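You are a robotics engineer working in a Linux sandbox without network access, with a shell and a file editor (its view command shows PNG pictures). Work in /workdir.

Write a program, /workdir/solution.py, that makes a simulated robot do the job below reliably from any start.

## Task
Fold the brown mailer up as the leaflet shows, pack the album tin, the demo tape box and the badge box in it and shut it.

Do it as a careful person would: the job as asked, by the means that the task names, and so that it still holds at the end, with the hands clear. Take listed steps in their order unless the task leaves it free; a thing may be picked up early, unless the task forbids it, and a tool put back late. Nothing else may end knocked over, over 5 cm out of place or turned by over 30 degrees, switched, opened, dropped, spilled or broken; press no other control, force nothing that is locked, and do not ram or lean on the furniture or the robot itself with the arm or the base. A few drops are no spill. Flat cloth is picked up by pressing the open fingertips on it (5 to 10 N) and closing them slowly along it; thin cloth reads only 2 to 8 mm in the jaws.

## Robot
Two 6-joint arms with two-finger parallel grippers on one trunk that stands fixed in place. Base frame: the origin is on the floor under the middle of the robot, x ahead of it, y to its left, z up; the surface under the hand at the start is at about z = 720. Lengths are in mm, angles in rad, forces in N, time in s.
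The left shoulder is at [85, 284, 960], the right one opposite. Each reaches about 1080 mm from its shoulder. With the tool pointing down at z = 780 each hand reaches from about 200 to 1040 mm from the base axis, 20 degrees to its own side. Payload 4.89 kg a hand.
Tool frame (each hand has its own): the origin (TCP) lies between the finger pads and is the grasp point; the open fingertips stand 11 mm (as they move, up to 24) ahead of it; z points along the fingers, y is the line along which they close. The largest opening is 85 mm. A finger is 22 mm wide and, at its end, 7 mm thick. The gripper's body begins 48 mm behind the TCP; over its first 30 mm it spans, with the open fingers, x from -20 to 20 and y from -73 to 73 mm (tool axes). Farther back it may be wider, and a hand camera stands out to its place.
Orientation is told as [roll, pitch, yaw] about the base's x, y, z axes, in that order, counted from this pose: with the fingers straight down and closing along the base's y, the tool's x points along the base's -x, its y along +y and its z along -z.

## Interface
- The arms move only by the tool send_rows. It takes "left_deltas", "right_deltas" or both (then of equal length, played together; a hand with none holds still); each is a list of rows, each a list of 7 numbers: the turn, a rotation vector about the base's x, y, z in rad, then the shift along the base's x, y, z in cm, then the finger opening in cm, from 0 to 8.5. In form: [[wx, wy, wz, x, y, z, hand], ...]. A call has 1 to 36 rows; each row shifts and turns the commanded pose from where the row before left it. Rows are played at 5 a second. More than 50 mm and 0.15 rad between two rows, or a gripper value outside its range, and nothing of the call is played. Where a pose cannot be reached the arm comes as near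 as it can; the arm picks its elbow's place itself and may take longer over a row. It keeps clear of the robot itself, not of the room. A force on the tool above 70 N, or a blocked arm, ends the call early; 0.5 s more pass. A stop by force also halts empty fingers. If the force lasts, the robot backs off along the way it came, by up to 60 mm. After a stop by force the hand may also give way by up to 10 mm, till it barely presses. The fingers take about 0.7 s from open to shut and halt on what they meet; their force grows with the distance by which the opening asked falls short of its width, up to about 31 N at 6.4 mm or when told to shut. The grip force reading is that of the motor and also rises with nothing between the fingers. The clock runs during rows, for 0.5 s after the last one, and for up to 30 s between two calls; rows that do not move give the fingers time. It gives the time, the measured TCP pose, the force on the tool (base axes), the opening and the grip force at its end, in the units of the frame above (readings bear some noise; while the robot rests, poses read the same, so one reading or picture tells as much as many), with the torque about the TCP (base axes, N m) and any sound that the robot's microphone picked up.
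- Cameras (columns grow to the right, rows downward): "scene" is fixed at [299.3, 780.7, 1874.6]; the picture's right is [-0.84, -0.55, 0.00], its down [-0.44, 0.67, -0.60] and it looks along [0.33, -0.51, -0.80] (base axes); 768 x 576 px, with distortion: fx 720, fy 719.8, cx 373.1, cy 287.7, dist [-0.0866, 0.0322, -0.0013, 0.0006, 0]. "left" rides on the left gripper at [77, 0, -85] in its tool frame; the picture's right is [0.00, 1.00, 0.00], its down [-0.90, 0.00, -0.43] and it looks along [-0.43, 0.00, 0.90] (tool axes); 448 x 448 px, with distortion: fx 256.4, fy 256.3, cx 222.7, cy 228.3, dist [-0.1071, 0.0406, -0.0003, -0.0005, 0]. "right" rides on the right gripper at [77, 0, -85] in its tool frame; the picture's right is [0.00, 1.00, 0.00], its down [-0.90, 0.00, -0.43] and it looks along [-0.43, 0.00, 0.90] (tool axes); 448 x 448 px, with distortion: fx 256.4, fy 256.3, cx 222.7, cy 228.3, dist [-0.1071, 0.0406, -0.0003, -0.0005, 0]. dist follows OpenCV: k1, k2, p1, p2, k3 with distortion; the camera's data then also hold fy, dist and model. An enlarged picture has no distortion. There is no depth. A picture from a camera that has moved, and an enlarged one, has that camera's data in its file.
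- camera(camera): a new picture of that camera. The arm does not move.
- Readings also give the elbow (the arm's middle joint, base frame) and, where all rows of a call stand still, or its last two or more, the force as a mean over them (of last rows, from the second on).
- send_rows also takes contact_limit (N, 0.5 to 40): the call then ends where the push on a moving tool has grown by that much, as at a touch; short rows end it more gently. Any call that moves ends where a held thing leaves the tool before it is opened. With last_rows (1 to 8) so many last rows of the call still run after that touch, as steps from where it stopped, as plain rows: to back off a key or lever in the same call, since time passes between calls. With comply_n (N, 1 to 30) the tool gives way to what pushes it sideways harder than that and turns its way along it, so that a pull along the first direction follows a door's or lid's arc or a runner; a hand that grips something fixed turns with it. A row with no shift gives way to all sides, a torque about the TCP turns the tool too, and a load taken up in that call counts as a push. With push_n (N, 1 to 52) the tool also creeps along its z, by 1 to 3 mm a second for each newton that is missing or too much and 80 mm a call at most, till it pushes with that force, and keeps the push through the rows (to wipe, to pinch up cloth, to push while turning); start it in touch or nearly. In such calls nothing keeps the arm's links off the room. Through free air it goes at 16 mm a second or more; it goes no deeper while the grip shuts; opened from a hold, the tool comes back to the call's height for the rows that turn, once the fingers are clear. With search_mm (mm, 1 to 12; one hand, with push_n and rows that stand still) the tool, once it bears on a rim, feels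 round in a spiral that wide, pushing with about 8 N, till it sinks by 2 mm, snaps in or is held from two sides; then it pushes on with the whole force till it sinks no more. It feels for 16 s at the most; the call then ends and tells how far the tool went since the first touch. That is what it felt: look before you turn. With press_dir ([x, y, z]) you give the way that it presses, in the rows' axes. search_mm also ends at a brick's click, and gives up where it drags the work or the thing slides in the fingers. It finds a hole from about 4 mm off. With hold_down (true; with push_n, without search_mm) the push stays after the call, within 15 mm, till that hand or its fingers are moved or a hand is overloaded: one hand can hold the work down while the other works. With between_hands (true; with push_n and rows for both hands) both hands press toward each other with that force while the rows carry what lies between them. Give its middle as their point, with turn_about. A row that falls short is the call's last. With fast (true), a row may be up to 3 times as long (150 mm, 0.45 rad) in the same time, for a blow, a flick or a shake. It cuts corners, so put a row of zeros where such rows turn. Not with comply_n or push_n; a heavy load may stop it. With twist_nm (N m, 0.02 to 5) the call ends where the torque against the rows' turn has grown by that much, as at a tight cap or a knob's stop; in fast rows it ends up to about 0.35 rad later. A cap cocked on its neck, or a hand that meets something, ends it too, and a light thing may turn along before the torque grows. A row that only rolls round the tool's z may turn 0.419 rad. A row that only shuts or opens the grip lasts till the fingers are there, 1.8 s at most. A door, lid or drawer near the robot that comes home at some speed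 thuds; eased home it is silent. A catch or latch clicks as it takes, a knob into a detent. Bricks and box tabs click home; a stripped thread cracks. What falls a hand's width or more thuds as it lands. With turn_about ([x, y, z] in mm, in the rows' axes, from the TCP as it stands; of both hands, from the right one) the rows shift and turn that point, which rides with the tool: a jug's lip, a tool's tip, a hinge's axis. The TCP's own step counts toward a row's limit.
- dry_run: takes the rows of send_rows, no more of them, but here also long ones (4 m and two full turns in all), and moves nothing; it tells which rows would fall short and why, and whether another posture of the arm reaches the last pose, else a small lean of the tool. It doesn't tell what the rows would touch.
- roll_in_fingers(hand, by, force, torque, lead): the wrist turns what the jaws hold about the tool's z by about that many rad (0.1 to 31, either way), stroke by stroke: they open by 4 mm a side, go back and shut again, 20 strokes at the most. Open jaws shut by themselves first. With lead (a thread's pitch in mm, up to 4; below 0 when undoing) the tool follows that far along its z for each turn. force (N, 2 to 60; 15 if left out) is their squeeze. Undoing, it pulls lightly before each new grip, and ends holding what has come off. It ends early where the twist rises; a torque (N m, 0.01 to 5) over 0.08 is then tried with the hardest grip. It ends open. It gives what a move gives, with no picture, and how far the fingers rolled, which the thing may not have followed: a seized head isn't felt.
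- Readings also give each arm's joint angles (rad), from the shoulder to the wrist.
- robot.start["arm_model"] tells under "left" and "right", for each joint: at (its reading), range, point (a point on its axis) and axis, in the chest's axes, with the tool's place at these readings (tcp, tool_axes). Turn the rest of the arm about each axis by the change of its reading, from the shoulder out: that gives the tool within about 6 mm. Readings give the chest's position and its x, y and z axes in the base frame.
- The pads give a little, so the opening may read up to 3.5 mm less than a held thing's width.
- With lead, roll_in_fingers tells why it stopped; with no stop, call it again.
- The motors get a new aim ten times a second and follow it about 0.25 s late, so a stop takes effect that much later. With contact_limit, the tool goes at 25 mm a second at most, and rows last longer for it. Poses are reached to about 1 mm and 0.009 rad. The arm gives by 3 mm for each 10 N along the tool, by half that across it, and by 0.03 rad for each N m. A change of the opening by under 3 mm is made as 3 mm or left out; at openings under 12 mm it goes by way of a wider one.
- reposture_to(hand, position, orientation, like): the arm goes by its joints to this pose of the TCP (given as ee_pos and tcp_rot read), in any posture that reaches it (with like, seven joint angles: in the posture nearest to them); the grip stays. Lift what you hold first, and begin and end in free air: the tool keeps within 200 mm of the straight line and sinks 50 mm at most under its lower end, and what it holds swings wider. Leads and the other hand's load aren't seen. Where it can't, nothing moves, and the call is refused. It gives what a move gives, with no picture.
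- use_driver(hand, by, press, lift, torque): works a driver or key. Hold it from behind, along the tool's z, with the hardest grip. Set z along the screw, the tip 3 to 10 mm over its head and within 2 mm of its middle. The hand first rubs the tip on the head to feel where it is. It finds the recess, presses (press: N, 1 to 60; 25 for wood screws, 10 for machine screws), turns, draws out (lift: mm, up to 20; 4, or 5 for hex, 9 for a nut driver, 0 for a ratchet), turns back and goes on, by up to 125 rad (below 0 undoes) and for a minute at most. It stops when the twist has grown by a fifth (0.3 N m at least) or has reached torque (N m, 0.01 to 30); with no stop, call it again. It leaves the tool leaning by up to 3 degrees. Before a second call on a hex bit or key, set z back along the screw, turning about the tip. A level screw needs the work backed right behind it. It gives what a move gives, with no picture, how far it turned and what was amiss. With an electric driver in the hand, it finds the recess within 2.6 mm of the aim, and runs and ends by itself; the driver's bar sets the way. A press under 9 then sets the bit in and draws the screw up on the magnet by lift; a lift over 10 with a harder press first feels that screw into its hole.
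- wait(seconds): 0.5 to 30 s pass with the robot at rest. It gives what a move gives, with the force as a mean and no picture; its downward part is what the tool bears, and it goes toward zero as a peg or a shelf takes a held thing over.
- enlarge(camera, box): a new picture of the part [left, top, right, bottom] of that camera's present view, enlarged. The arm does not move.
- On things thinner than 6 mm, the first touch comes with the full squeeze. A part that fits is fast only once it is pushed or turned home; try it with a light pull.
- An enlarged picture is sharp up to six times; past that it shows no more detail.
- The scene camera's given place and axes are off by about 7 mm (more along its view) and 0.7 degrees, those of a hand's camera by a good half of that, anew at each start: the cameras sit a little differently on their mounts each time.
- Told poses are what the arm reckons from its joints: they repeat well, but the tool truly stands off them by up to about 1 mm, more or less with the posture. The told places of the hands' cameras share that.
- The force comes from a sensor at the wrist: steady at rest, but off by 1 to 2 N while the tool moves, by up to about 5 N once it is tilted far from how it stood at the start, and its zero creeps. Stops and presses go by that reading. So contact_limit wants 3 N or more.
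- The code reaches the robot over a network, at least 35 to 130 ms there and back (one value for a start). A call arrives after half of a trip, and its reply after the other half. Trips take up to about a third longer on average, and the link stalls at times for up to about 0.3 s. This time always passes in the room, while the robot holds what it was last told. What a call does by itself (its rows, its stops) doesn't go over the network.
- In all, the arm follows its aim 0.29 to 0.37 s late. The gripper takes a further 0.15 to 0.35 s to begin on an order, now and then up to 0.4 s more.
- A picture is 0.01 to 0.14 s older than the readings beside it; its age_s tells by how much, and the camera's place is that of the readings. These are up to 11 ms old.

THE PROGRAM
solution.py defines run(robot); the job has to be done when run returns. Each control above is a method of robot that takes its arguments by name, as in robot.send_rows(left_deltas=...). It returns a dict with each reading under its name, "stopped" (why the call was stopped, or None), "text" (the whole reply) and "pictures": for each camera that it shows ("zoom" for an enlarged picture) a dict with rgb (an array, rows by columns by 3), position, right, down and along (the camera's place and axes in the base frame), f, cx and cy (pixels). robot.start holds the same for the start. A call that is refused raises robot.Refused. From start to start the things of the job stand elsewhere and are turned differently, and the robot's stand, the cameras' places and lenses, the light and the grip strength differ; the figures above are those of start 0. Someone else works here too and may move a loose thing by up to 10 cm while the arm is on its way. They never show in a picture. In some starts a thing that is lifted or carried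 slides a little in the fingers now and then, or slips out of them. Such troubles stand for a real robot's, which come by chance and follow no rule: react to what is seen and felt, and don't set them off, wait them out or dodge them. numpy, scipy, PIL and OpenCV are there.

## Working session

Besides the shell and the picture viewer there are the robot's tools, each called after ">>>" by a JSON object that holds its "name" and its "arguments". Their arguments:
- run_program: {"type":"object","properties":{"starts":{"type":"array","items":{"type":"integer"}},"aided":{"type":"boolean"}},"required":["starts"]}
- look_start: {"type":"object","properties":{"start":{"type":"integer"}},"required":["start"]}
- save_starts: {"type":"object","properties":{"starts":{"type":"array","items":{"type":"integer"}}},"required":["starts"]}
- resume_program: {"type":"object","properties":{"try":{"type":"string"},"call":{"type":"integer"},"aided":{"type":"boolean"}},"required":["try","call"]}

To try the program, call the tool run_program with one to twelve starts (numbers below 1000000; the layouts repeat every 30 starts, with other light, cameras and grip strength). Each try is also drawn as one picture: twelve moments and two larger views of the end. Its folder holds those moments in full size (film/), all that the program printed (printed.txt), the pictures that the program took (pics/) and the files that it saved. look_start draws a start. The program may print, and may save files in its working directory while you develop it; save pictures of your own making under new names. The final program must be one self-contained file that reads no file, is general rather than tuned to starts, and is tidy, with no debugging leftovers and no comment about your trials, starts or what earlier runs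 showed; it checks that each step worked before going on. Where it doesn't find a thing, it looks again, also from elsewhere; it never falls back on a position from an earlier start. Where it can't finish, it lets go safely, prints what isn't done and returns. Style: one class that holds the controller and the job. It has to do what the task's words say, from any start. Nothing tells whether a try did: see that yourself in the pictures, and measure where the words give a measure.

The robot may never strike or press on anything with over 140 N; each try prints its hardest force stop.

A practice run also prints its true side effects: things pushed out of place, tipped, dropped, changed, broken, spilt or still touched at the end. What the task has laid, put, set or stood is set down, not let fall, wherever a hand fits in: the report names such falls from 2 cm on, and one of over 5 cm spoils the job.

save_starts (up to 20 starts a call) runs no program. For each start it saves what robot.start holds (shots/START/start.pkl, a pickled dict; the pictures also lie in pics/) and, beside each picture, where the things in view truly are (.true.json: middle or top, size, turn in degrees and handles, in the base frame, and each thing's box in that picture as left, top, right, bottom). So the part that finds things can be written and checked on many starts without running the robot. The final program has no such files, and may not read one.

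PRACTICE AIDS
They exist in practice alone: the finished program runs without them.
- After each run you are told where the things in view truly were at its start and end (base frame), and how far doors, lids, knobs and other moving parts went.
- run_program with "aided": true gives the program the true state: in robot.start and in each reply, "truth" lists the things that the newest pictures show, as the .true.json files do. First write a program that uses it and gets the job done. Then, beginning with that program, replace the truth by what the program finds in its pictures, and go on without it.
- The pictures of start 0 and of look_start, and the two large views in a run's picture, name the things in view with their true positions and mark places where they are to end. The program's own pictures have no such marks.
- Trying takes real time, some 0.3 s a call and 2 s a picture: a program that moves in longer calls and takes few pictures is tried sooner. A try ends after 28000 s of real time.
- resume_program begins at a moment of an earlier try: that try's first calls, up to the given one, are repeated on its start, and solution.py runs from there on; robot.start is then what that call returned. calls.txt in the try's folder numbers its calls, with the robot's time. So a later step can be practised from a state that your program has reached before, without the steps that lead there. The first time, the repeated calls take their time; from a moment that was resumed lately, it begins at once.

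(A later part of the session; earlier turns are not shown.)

>>> {"name": "run_program", "arguments": {"starts": [2,4,5], "aided": true}}

```text
start 2: the program ran to its end; ended at 213 s after 98 calls; force stops 0; side effects: none; picture: runs/037_start2/film.png
truly, at the start (base frame, mm): brown mailer middle [718.0, 122.0, 721.0], turned -77.0 degrees; album tin middle [668.0, -172.0, 728.0], turned 34.0 degrees; brown mailer inside top [722.0, 123.0, 723.0], turned -77.0 degrees; demo tape box middle [915.0, -23.0, 728.0], turned 175.0 degrees; badge box middle [886.0, -139.0, 728.0], turned 17.0 degrees; brown mailer left front ear middle [598.0, 216.0, 721.0], turned to -0.0 degrees (shut 90.0, open 0.0); brown mailer front wall middle [622.0, 101.0, 721.0], turned to 0.0 degrees (shut 90.0, open 0.0); brown mailer left outer wall middle [690.0, 249.0, 721.0], turned to 0.0 degrees (shut 90.0, open 0.0); red-dot key middle [728.0, -255.0, 730.0], turned -87.0 degrees; brown mailer left wall top middle [681.0, 288.0, 721.0], turned to 0.0 degrees (shut 90.0, open 0.0); brown mailer left inner wall middle [672.0, 326.0, 721.0], turned to 0.0 degrees (shut 90.0, open 0.0); brown mailer right front ear middle [649.0, -14.0, 721.0], turned to -0.0 degrees (shut 90.0, open 0.0); black-dot key middle [723.0, -320.0, 730.0], turned -92.0 degrees; sharp key middle [693.0, -400.0, 736.0], turned -87.0 degrees; brown mailer right inner wall middle [763.0, -82.0, 721.0], turned to 0.0 degrees (shut 90.0, open 0.0); brown mailer right wall top middle [755.0, -44.0, 721.0], turned to 0.0 degrees (shut 90.0, open 0.0)
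truly, at the end (base frame, mm): brown mailer middle [672.0, 234.0, 721.0], turned -89.0 degrees; brown mailer inside top [676.0, 234.0, 723.0], turned -89.0 degrees; demo tape box middle [915.0, -23.0, 728.0], turned 175.0 degrees; badge box middle [886.0, -139.0, 728.0], turned 17.0 degrees; brown mailer back wall middle [770.0, 235.0, 722.0], turned to 0.0 degrees (shut 90.0, open 0.0); brown mailer right back ear middle [770.0, 117.0, 722.0], turned to 0.0 degrees (shut 90.0, open 0.0); brown mailer lid middle [866.0, 235.0, 722.0], turned to -0.0 degrees (shut 90.0, open 0.0); brown mailer right outer wall middle [673.0, 104.0, 722.0], turned to 0.0 degrees (shut 90.0, open 0.0); brown mailer left back ear middle [767.0, 352.0, 722.0], turned to 0.0 degrees (shut 90.0, open 0.0); brown mailer right lid wing middle [867.0, 126.0, 722.0], turned to 0.0 degrees (shut 90.0, open 0.0); brown mailer left lid wing middle [865.0, 345.0, 722.0], turned to 0.0 degrees (shut 90.0, open 0.0); brown mailer left outer wall middle [671.0, 364.0, 722.0], turned to 0.0 degrees (shut 90.0, open 0.0); brown mailer right wall top middle [674.0, 64.0, 722.0], turned to -0.0 degrees (shut 90.0, open 0.0); brown mailer front wall middle [574.0, 233.0, 722.0], turned to 0.0 degrees (shut 90.0, open 0.0); brown mailer right front ear middle [576.0, 115.0, 722.0], turned to 0.0 degrees (shut 90.0, open 0.0); brown mailer tuck flap middle [959.0, 236.0, 721.0], turned to 0.0 degrees (shut 90.0, open 0.0)
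truly, parts that move: brown mailer left front ear turns from 90 (shut) to 0 (open) degrees: -0 at the start, -0 to -0 on the way, 0 at the end; brown mailer front wall turns from 90 (shut) to 0 (open) degrees: 0 at the start, -0.7 to 0 on the way, 0 at the end; brown mailer left outer wall turns from 90 (shut) to 0 (open) degrees: 0 at the start, 0 to 0 on the way, 0 at the end; brown mailer left wall top turns from 90 (shut) to 0 (open) degrees: 0 at the start, 0 to 0 on the way, -0 at the end; brown mailer left inner wall turns from 90 (shut) to 0 (open) degrees: 0 at the start, 0 to 0 on the way, 0 at the end; brown mailer right front ear turns from 90 (shut) to 0 (open) degrees: -0 at the start, -0 to 0.1 on the way, 0 at the end; brown mailer right inner wall turns from 90 (shut) to 0 (open) degrees: 0 at the start, 0 to 0 on the way, -0 at the end; brown mailer right wall top turns from 90 (shut) to 0 (open) degrees: 0 at the start, 0 to 0 on the way, -0 at the end
Stopped: the front wall does not stand. Not done: the front and back walls, the side walls, packing, the lid's flap and wings, shutting the lid.

start 4: the program ran to its end; ended at 187 s after 87 calls; force stops 1, the hardest at 70 N; side effects: none; picture: runs/037_start4/film.png
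truly, at the start (base frame, mm): brown mailer middle [765.0, 160.0, 721.0], turned -5.0 degrees; album tin middle [691.0, -99.0, 728.0], turned 98.0 degrees; brown mailer inside top [766.0, 164.0, 723.0], turned -5.0 degrees; demo tape box middle [591.0, -99.0, 728.0], turned 79.0 degrees; badge box middle [718.0, -232.0, 728.0], turned -16.0 degrees; brown mailer left lid wing middle [675.0, 364.0, 721.0], turned to 0.0 degrees (shut 90.0, open 0.0); brown mailer left back ear middle [658.0, 267.0, 721.0], turned to 0.0 degrees (shut 90.0, open 0.0); red-dot key middle [678.0, -305.0, 730.0], turned -87.0 degrees; black-dot key middle [673.0, -370.0, 730.0], turned -92.0 degrees; brown mailer lid middle [784.0, 354.0, 721.0], turned to -0.0 degrees (shut 90.0, open 0.0); brown mailer back wall middle [775.0, 258.0, 721.0], turned to -0.0 degrees (shut 90.0, open 0.0); purple-dot key middle [848.0, -305.0, 730.0], turned -88.0 degrees; brown mailer tuck flap middle [793.0, 446.0, 721.0], turned to -0.0 degrees (shut 90.0, open 0.0); yellow-dot key middle [848.0, -370.0, 730.0], turned -93.0 degrees; sharp key middle [643.0, -450.0, 736.0], turned -87.0 degrees; brown mailer left outer wall middle [636.0, 172.0, 721.0], turned to -0.0 degrees (shut 90.0, open 0.0)
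truly, at the end (base frame, mm): brown mailer middle [661.0, 258.0, 721.0], turned -87.0 degrees; album tin middle [691.0, -99.0, 728.0], turned 98.0 degrees; brown mailer inside top [665.0, 258.0, 723.0], turned -87.0 degrees; demo tape box middle [591.0, -99.0, 728.0], turned 79.0 degrees; badge box middle [718.0, -232.0, 728.0], turned -16.0 degrees; brown mailer front wall middle [591.0, 254.0, 757.0], turned to 75.9 degrees (shut 90.0, open 0.0); brown mailer back wall middle [759.0, 263.0, 721.0], turned to 0.0 degrees (shut 90.0, open 0.0); brown mailer right front ear middle [597.0, 137.0, 755.0], turned to -1.1 degrees (shut 90.0, open 0.0); brown mailer right back ear middle [764.0, 146.0, 722.0], turned to 0.3 degrees (shut 90.0, open 0.0); brown mailer right outer wall middle [668.0, 128.0, 722.0], turned to 0.0 degrees (shut 90.0, open 0.0); brown mailer lid middle [855.0, 269.0, 722.0], turned to 0.0 degrees (shut 90.0, open 0.0); brown mailer left back ear middle [751.0, 381.0, 722.0], turned to 0.1 degrees (shut 90.0, open 0.0); brown mailer left front ear middle [584.0, 371.0, 755.0], turned to -1.1 degrees (shut 90.0, open 0.0); brown mailer right lid wing middle [861.0, 160.0, 722.0], turned to 0.1 degrees (shut 90.0, open 0.0); brown mailer right wall top middle [670.0, 88.0, 722.0], turned to 0.0 degrees (shut 90.0, open 0.0); brown mailer left outer wall middle [653.0, 388.0, 722.0], turned to 0.1 degrees (shut 90.0, open 0.0)
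truly, parts that move: brown mailer left lid wing turns from 90 (shut) to 0 (open) degrees: 0 at the start, 0 to 0 on the way, 0 at the end; brown mailer left back ear turns from 90 (shut) to 0 (open) degrees: 0 at the start, -0.2 to 0.1 on the way, 0.1 at the end; brown mailer lid turns from 90 (shut) to 0 (open) degrees: -0 at the start, -0 to 0.1 on the way, 0 at the end; brown mailer back wall turns from 90 (shut) to 0 (open) degrees: -0 at the start, -0 to -0 on the way, 0 at the end; brown mailer tuck flap turns from 90 (shut) to 0 (open) degrees: -0 at the start, -0 to -0 on the way, 0 at the end; brown mailer left outer wall turns from 90 (shut) to 0 (open) degrees: -0 at the start, -0 to 0.4 on the way, 0.1 at the end; brown mailer left wall top turns from 90 (shut) to 0 (open) degrees: 0 at the start, -0.5 to 0 on the way, -0.1 at the end; brown mailer left inner wall turns from 90 (shut) to 0 (open) degrees: 0 at the start, -0.6 to 0 on the way, -0.2 at the end
Stopped: stopped in row 4 (left hand): the force on the tool passed its limit at 70 N (the readings are from after the stop); the commanded pose is now the measured one. Not done: the front and back walls, the side walls, packing, the lid's flap and wings, shutting the lid.

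start 5: the program ran to its end; ended at 189 s after 87 calls; force stops 0; side effects: none; picture: runs/037_start5/film.png
truly, at the start (base frame, mm): brown mailer middle [655.0, 257.0, 721.0], turned -76.0 degrees; album tin middle [661.0, -116.0, 728.0], turned -106.0 degrees; brown mailer inside top [659.0, 258.0, 723.0], turned -76.0 degrees; demo tape box middle [912.0, -58.0, 728.0], turned 14.0 degrees; badge box middle [881.0, 108.0, 728.0], turned 65.0 degrees; red-dot key middle [678.0, -205.0, 730.0], turned -87.0 degrees; brown mailer left inner wall middle [603.0, 460.0, 721.0], turned to 0.0 degrees (shut 90.0, open 0.0); brown mailer left wall top middle [612.0, 422.0, 721.0], turned to 0.0 degrees (shut 90.0, open 0.0); black-dot key middle [673.0, -270.0, 730.0], turned -92.0 degrees; brown mailer left outer wall middle [622.0, 383.0, 721.0], turned to 0.0 degrees (shut 90.0, open 0.0); brown mailer right inner wall middle [707.0, 55.0, 721.0], turned to 0.0 degrees (shut 90.0, open 0.0); brown mailer left back ear middle [719.0, 395.0, 721.0], turned to 0.0 degrees (shut 90.0, open 0.0); brown mailer right front ear middle [591.0, 119.0, 721.0], turned to -0.0 degrees (shut 90.0, open 0.0); brown mailer right wall top middle [697.0, 93.0, 721.0], turned to 0.0 degrees (shut 90.0, open 0.0); brown mailer left front ear middle [532.0, 347.0, 721.0], turned to -0.0 degrees (shut 90.0, open 0.0); brown mailer right outer wall middle [687.0, 131.0, 721.0], turned to 0.0 degrees (shut 90.0, open 0.0)
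truly, at the end (base frame, mm): brown mailer middle [639.0, 297.0, 721.0], turned -88.0 degrees; album tin middle [661.0, -116.0, 728.0], turned -106.0 degrees; brown mailer inside top [643.0, 297.0, 723.0], turned -88.0 degrees; demo tape box middle [912.0, -58.0, 728.0], turned 14.0 degrees; badge box middle [881.0, 108.0, 728.0], turned 65.0 degrees; brown mailer back wall middle [738.0, 300.0, 722.0], turned to 0.0 degrees (shut 90.0, open 0.0); brown mailer right back ear middle [740.0, 183.0, 722.0], turned to 0.0 degrees (shut 90.0, open 0.0); brown mailer lid middle [834.0, 304.0, 722.0], turned to -0.0 degrees (shut 90.0, open 0.0); brown mailer right outer wall middle [644.0, 167.0, 722.0], turned to 0.0 degrees (shut 90.0, open 0.0); brown mailer left back ear middle [732.0, 418.0, 722.0], turned to 0.0 degrees (shut 90.0, open 0.0); brown mailer right lid wing middle [838.0, 194.0, 722.0], turned to 0.0 degrees (shut 90.0, open 0.0); brown mailer right wall top middle [646.0, 127.0, 722.0], turned to -0.0 degrees (shut 90.0, open 0.0); brown mailer left lid wing middle [830.0, 413.0, 722.0], turned to 0.0 degrees (shut 90.0, open 0.0); brown mailer left outer wall middle [635.0, 427.0, 722.0], turned to 0.0 degrees (shut 90.0, open 0.0); brown mailer front wall middle [542.0, 293.0, 722.0], turned to 0.0 degrees (shut 90.0, open 0.0); brown mailer right front ear middle [547.0, 176.0, 722.0], turned to 0.0 degrees (shut 90.0, open 0.0)
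truly, parts that move: brown mailer left inner wall turns from 90 (shut) to 0 (open) degrees: 0 at the start, 0 to 0 on the way, -0 at the end; brown mailer left wall top turns from 90 (shut) to 0 (open) degrees: 0 at the start, 0 to 0 on the way, 0 at the end; brown mailer left outer wall turns from 90 (shut) to 0 (open) degrees: 0 at the start, 0 to 0 on the way, 0 at the end; brown mailer right inner wall turns from 90 (shut) to 0 (open) degrees: 0 at the start, 0 to 0 on the way, -0 at the end; brown mailer left back ear turns from 90 (shut) to 0 (open) degrees: 0 at the start, 0 to 0 on the way, 0 at the end; brown mailer right front ear turns from 90 (shut) to 0 (open) degrees: -0 at the start, -0 to -0 on the way, 0 at the end; brown mailer right wall top turns from 90 (shut) to 0 (open) degrees: 0 at the start, 0 to 0 on the way, -0 at the end; brown mailer left front ear turns from 90 (shut) to 0 (open) degrees: -0 at the start, -0 to -0 on the way, 0 at the end
Stopped: the front wall does not stand. Not done: the front and back walls, the side walls, packing, the lid's flap and wings, shutting the lid.
```

```bash
cd /workdir; for d in runs/037*; do echo == $d; cut -c1-200 $d/log.txt | sed -E 's/ (album|demo |badge)\[[^ ]*//g'; done; ls -la --time-style=full-iso runs/037_start*/log.txt
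```

```text
== runs/037_start2
   see #4 [722. 120.] [341]/[433] err[-3.0,-3.4] 0.6
   see #21 [718. 122.] [274, 306, 254, 237, 309]/[338, 450, 343, 292, 364] [ 0.1 -0.5  0.7 -1.1 -4.9  4.5  0.4 -0.1  0.6  3.4  1.7 -1.2] err[-0.3,0.3] -0.2
   STOP stopped in row 11 (right hand): the force on the tool changed by as much as was asked; the commanded pose now lies on the row's line, as far along as 
#27 edge 598 t62 Lerr2 M[-0,0,1],-77,0
   see #31 [718. 121.] [310]/[452] err[-0.7,0.2] -0.2
   see #37 [717. 123.] [80, 93]/[143, 145] err[1.0,0.7] 0.4
#39 caged t87 LF[-2,1,2] Lerr2 M[1,1,1],-77,0
#40 slid t91 LF[1,0,3] Lerr2 RF[3,1,5] Rerr3 M[57,21,2],-86,0
   see #45 [685. 197.] [274]/[425] err[-0.4,-1.2] -0.3
   see #51 [684. 198.] [75, 89]/[143, 146] err[1.3,0.3] 0.4
#53 caged t116 LF[-1,1,3] Lerr3 M[1,1,2],-86,0
#54 slid t119 LF[2,-0,3] Lerr2 RF[3,1,4] Rerr3 M[21,7,2],-89,0
   see #59 [671. 233.] [284]/[437] err[-1.1,-0.0] -1.2
#62 pressed t138 LF[1,-3,19] Rerr2 M[-1,-0,1],-89,0
   see #65 [566. 112.] [76]/[269] err[-119.1,108.2] -0.5
   see #70 [671. 233.] [298]/[445] err[-1.1,0.0] -0.2
#73 pressed t161 LF[1,-5,20] Rerr2 M[-1,0,1],-89,0
   see #76 [668. 236.] [109]/[159] err[1.6,2.5] -0.5
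   | right hand out of reach, approached as far as the arm can: row 3 (row 3: the arm would meet the other arm; short by 20.0 mm and 0.122 rad)
#80 front t175 LF[1,-4,20] Rerr140 M[2,3,1],-89,0
#81 rest t177 LF[1,-4,19] Rerr139 M[2,3,1],-89,0
#83 pinch right 0.0 25.6 t182 LF[1,-4,20] Rerr139 M[2,4,1],-89,0
   | right hand out of reach, approached as far as the arm can: row 11 (row 11: the arm would meet the other arm; short by 5.0 mm and 0.07 rad)
#89 front t195 LF[2,-1,19] Rerr228 M[2,4,1],-89,0
#90 rest t198 LF[1,-1,19] Rerr227 M[2,4,1],-89,0
#92 pinch right 0.0 26.0 t203 LF[2,-1,19] Rerr227 M[2,4,1],-89,0
== runs/037_start4
   see #4 [764. 160.] [345]/[413] err[1.0,-0.1] -0.3
   see #21 [765. 161.] [211, 323, 285, 250, 259]/[309, 416, 417, 291, 362] [-0.   0.1 -0.3  2.1  1.1  6.1  0.6  0.  -0.2  1.6 -5.   9.9] err[-0.2,-1.1] 0.2
   STOP stopped in row 8 (right hand): the force on the tool changed by as much as was asked; the commanded pose now lies on the row's line, as far along as t
#27 edge 548 t59 M[-0,-1,1],-5,0
   see #31 [766. 161.] [331]/[421] err[-0.5,-1.2] 0.2
   see #37 [766. 161.] [91, 80]/[144, 136] err[-0.5,-0.7] -0.0
#39 caged t84 M[-0,-1,1],-5,0
#40 slid t89 LF[-2,2,6] Lerr3 M[50,3,2],-34,0
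   see #45 [679. 229.] [252]/[391] err[1.3,-1.7] -0.3
   see #51 [678. 228.] [76, 85]/[143, 136] err[1.3,-0.3] 0.3
#53 caged t115 M[1,1,2],-34,0
#54 slid t121 LF[-0,-3,5] Lerr3 RF[2,3,6] Rerr3 M[15,10,2],-75,0
   see #59 [646. 240.] [292]/[452] err[0.4,-0.1] -0.6
   see #65 [645. 241.] [69, 85]/[143, 135] err[0.8,0.5] 0.0
#67 caged t146 M[1,1,2],-75,0
#68 slid t149 M[0,2,2],-88,0
   see #73 [638. 256.] [321]/[452] err[0.9,0.4] -0.5
#76 pressed t167 LF[-1,-6,20] M[1,0,1],-88,0
   see #79 [635. 255.] [113]/[145] err[0.0,3.2] -0.8
   STOP stopped in row 4 (left hand): the force on the tool passed its limit at 70 N (the readings are from after the stop); the commanded pose is now the mea
== runs/037_start5
   see #4 [654. 265.] [350]/[354] err[7.7,-1.1] -0.7
   see #21 [655. 258.] [254, 324, 260, 270, 272]/[343, 452, 349, 354, 346] [ 0.3  0.6 -0.7 -4.3 -0.6  0.8  0.3  0.4  0.   3.  -2.8 -3.6] err[0.7,-0.2] 0.2
   STOP stopped in row 8 (right hand): the force on the tool changed by as much as was asked; the commanded pose now lies on the row's line, as far along as t
#27 edge 548 t62 M[1,-0,1],-76,0
   see #31 [655. 257.] [339]/[452] err[0.4,-0.5] 0.2
   see #37 [654. 257.] [116, 114]/[147, 142] err[0.6,0.4] -0.1
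#39 caged t86 M[1,0,1],-76,0
#40 slid t88 RF[2,2,5] Rerr3 M[22,10,2],-83,0
   see #45 [645. 282.] [339]/[451] err[-0.0,-0.3] 0.9
   see #51 [645. 282.] [127, 100]/[147, 142] err[0.2,0.3] 0.5
#53 caged t113 M[0,0,2],-83,0
#54 slid t115 RF[2,2,4] Rerr3 M[7,4,2],-88,0
   see #59 [639. 297.] [339]/[450] err[0.1,-0.4] 0.6
#62 pressed t134 LF[-2,-5,19] Rerr2 M[0,-0,1],-88,0
   see #65 [638. 295.] [125]/[155] err[-1.6,0.6] 0.2
   | right hand out of reach, approached as far as the arm can: row 2 (row 2: the arm would meet the other arm; short by 15.0 mm and 0.087 rad)
#69 front t148 LF[-1,-4,19] Rerr156 M[-2,1,1],-88,0
#70 rest t151 LF[-2,-5,19] Rerr156 M[-2,1,1],-88,0
#72 pinch right 0.0 19.2 t156 LF[-1,-4,19] Rerr155 M[-2,1,1],-88,0
   | right hand out of reach, approached as far as the arm can: row 10 (row 10: the arm would meet the other arm; short by 5.0 mm and 0.07 rad)
#78 front t169 LF[-1,-4,19] Rerr246 M[-2,1,1],-88,0
#79 rest t171 LF[-1,-4,19] Rerr246 M[-2,1,1],-88,0
#81 pinch right 0.0 20.8 t176 LF[-2,-3,19] Rerr246 M[-2,1,1],-88,0
-rw-r--r-- 1 agent agent 2259 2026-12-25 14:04:45.248389081 +0000 runs/037_start2/log.txt
-rw-r--r-- 1 agent agent 1761 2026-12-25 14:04:05.976389081 +0000 runs/037_start4/log.txt
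-rw-r--r-- 1 agent agent 1928 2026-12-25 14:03:49.468389081 +0000 runs/037_start5/log.txt
```

```bash
cd /workdir && python3 - <<'EOF'
from PIL import Image
import glob
fs=[]
for r,ks in (('037_start2',(4,8,9,10)),('037_start4',(8,9,10,11))):
    f=sorted(glob.glob(f'runs/{r}/film/*.png')); print([x.split('/')[-1] for x in f]); fs+=[f[k] for k in ks]
M=Image.new('RGB',(1600,600))
for i,f in enumerate(fs): M.paste(Image.open(f).resize((400,300)),(i%4*400,i//4*300))
M.save('tmp/m.png')
EOF
tail -12 runs/037_start4/calls.txt | cut -c1-200; grep -n "caged\|slid\|pressed\|front" runs/025_start0/log.txt | head -5 | cut -c1-150
```

```text
['00_0s.png', '01_14s.png', '02_33s.png', '03_46s.png', '04_68s.png', '05_81s.png', '06_98s.png', '07_114s.png', '08_144s.png', '09_168s.png', '10_201s.png', '11_213s.png']
['00_0s.png', '01_14s.png', '02_32s.png', '03_44s.png', '04_59s.png', '05_77s.png', '06_89s.png', '07_113s.png', '08_128s.png', '09_145s.png', '10_176s.png', '11_187s.png']
76 167.0 s send_rows
77 170.6 s send_rows
78 171.7 s wait
79 171.7 s camera
80 175.6 s send_rows
81 176.9 s send_rows
82 179.8 s send_rows
83 181.1 s send_rows
84 182.4 s send_rows
85 183.5 s send_rows
86 184.8 s send_rows
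87 186.8 s send_rows
```

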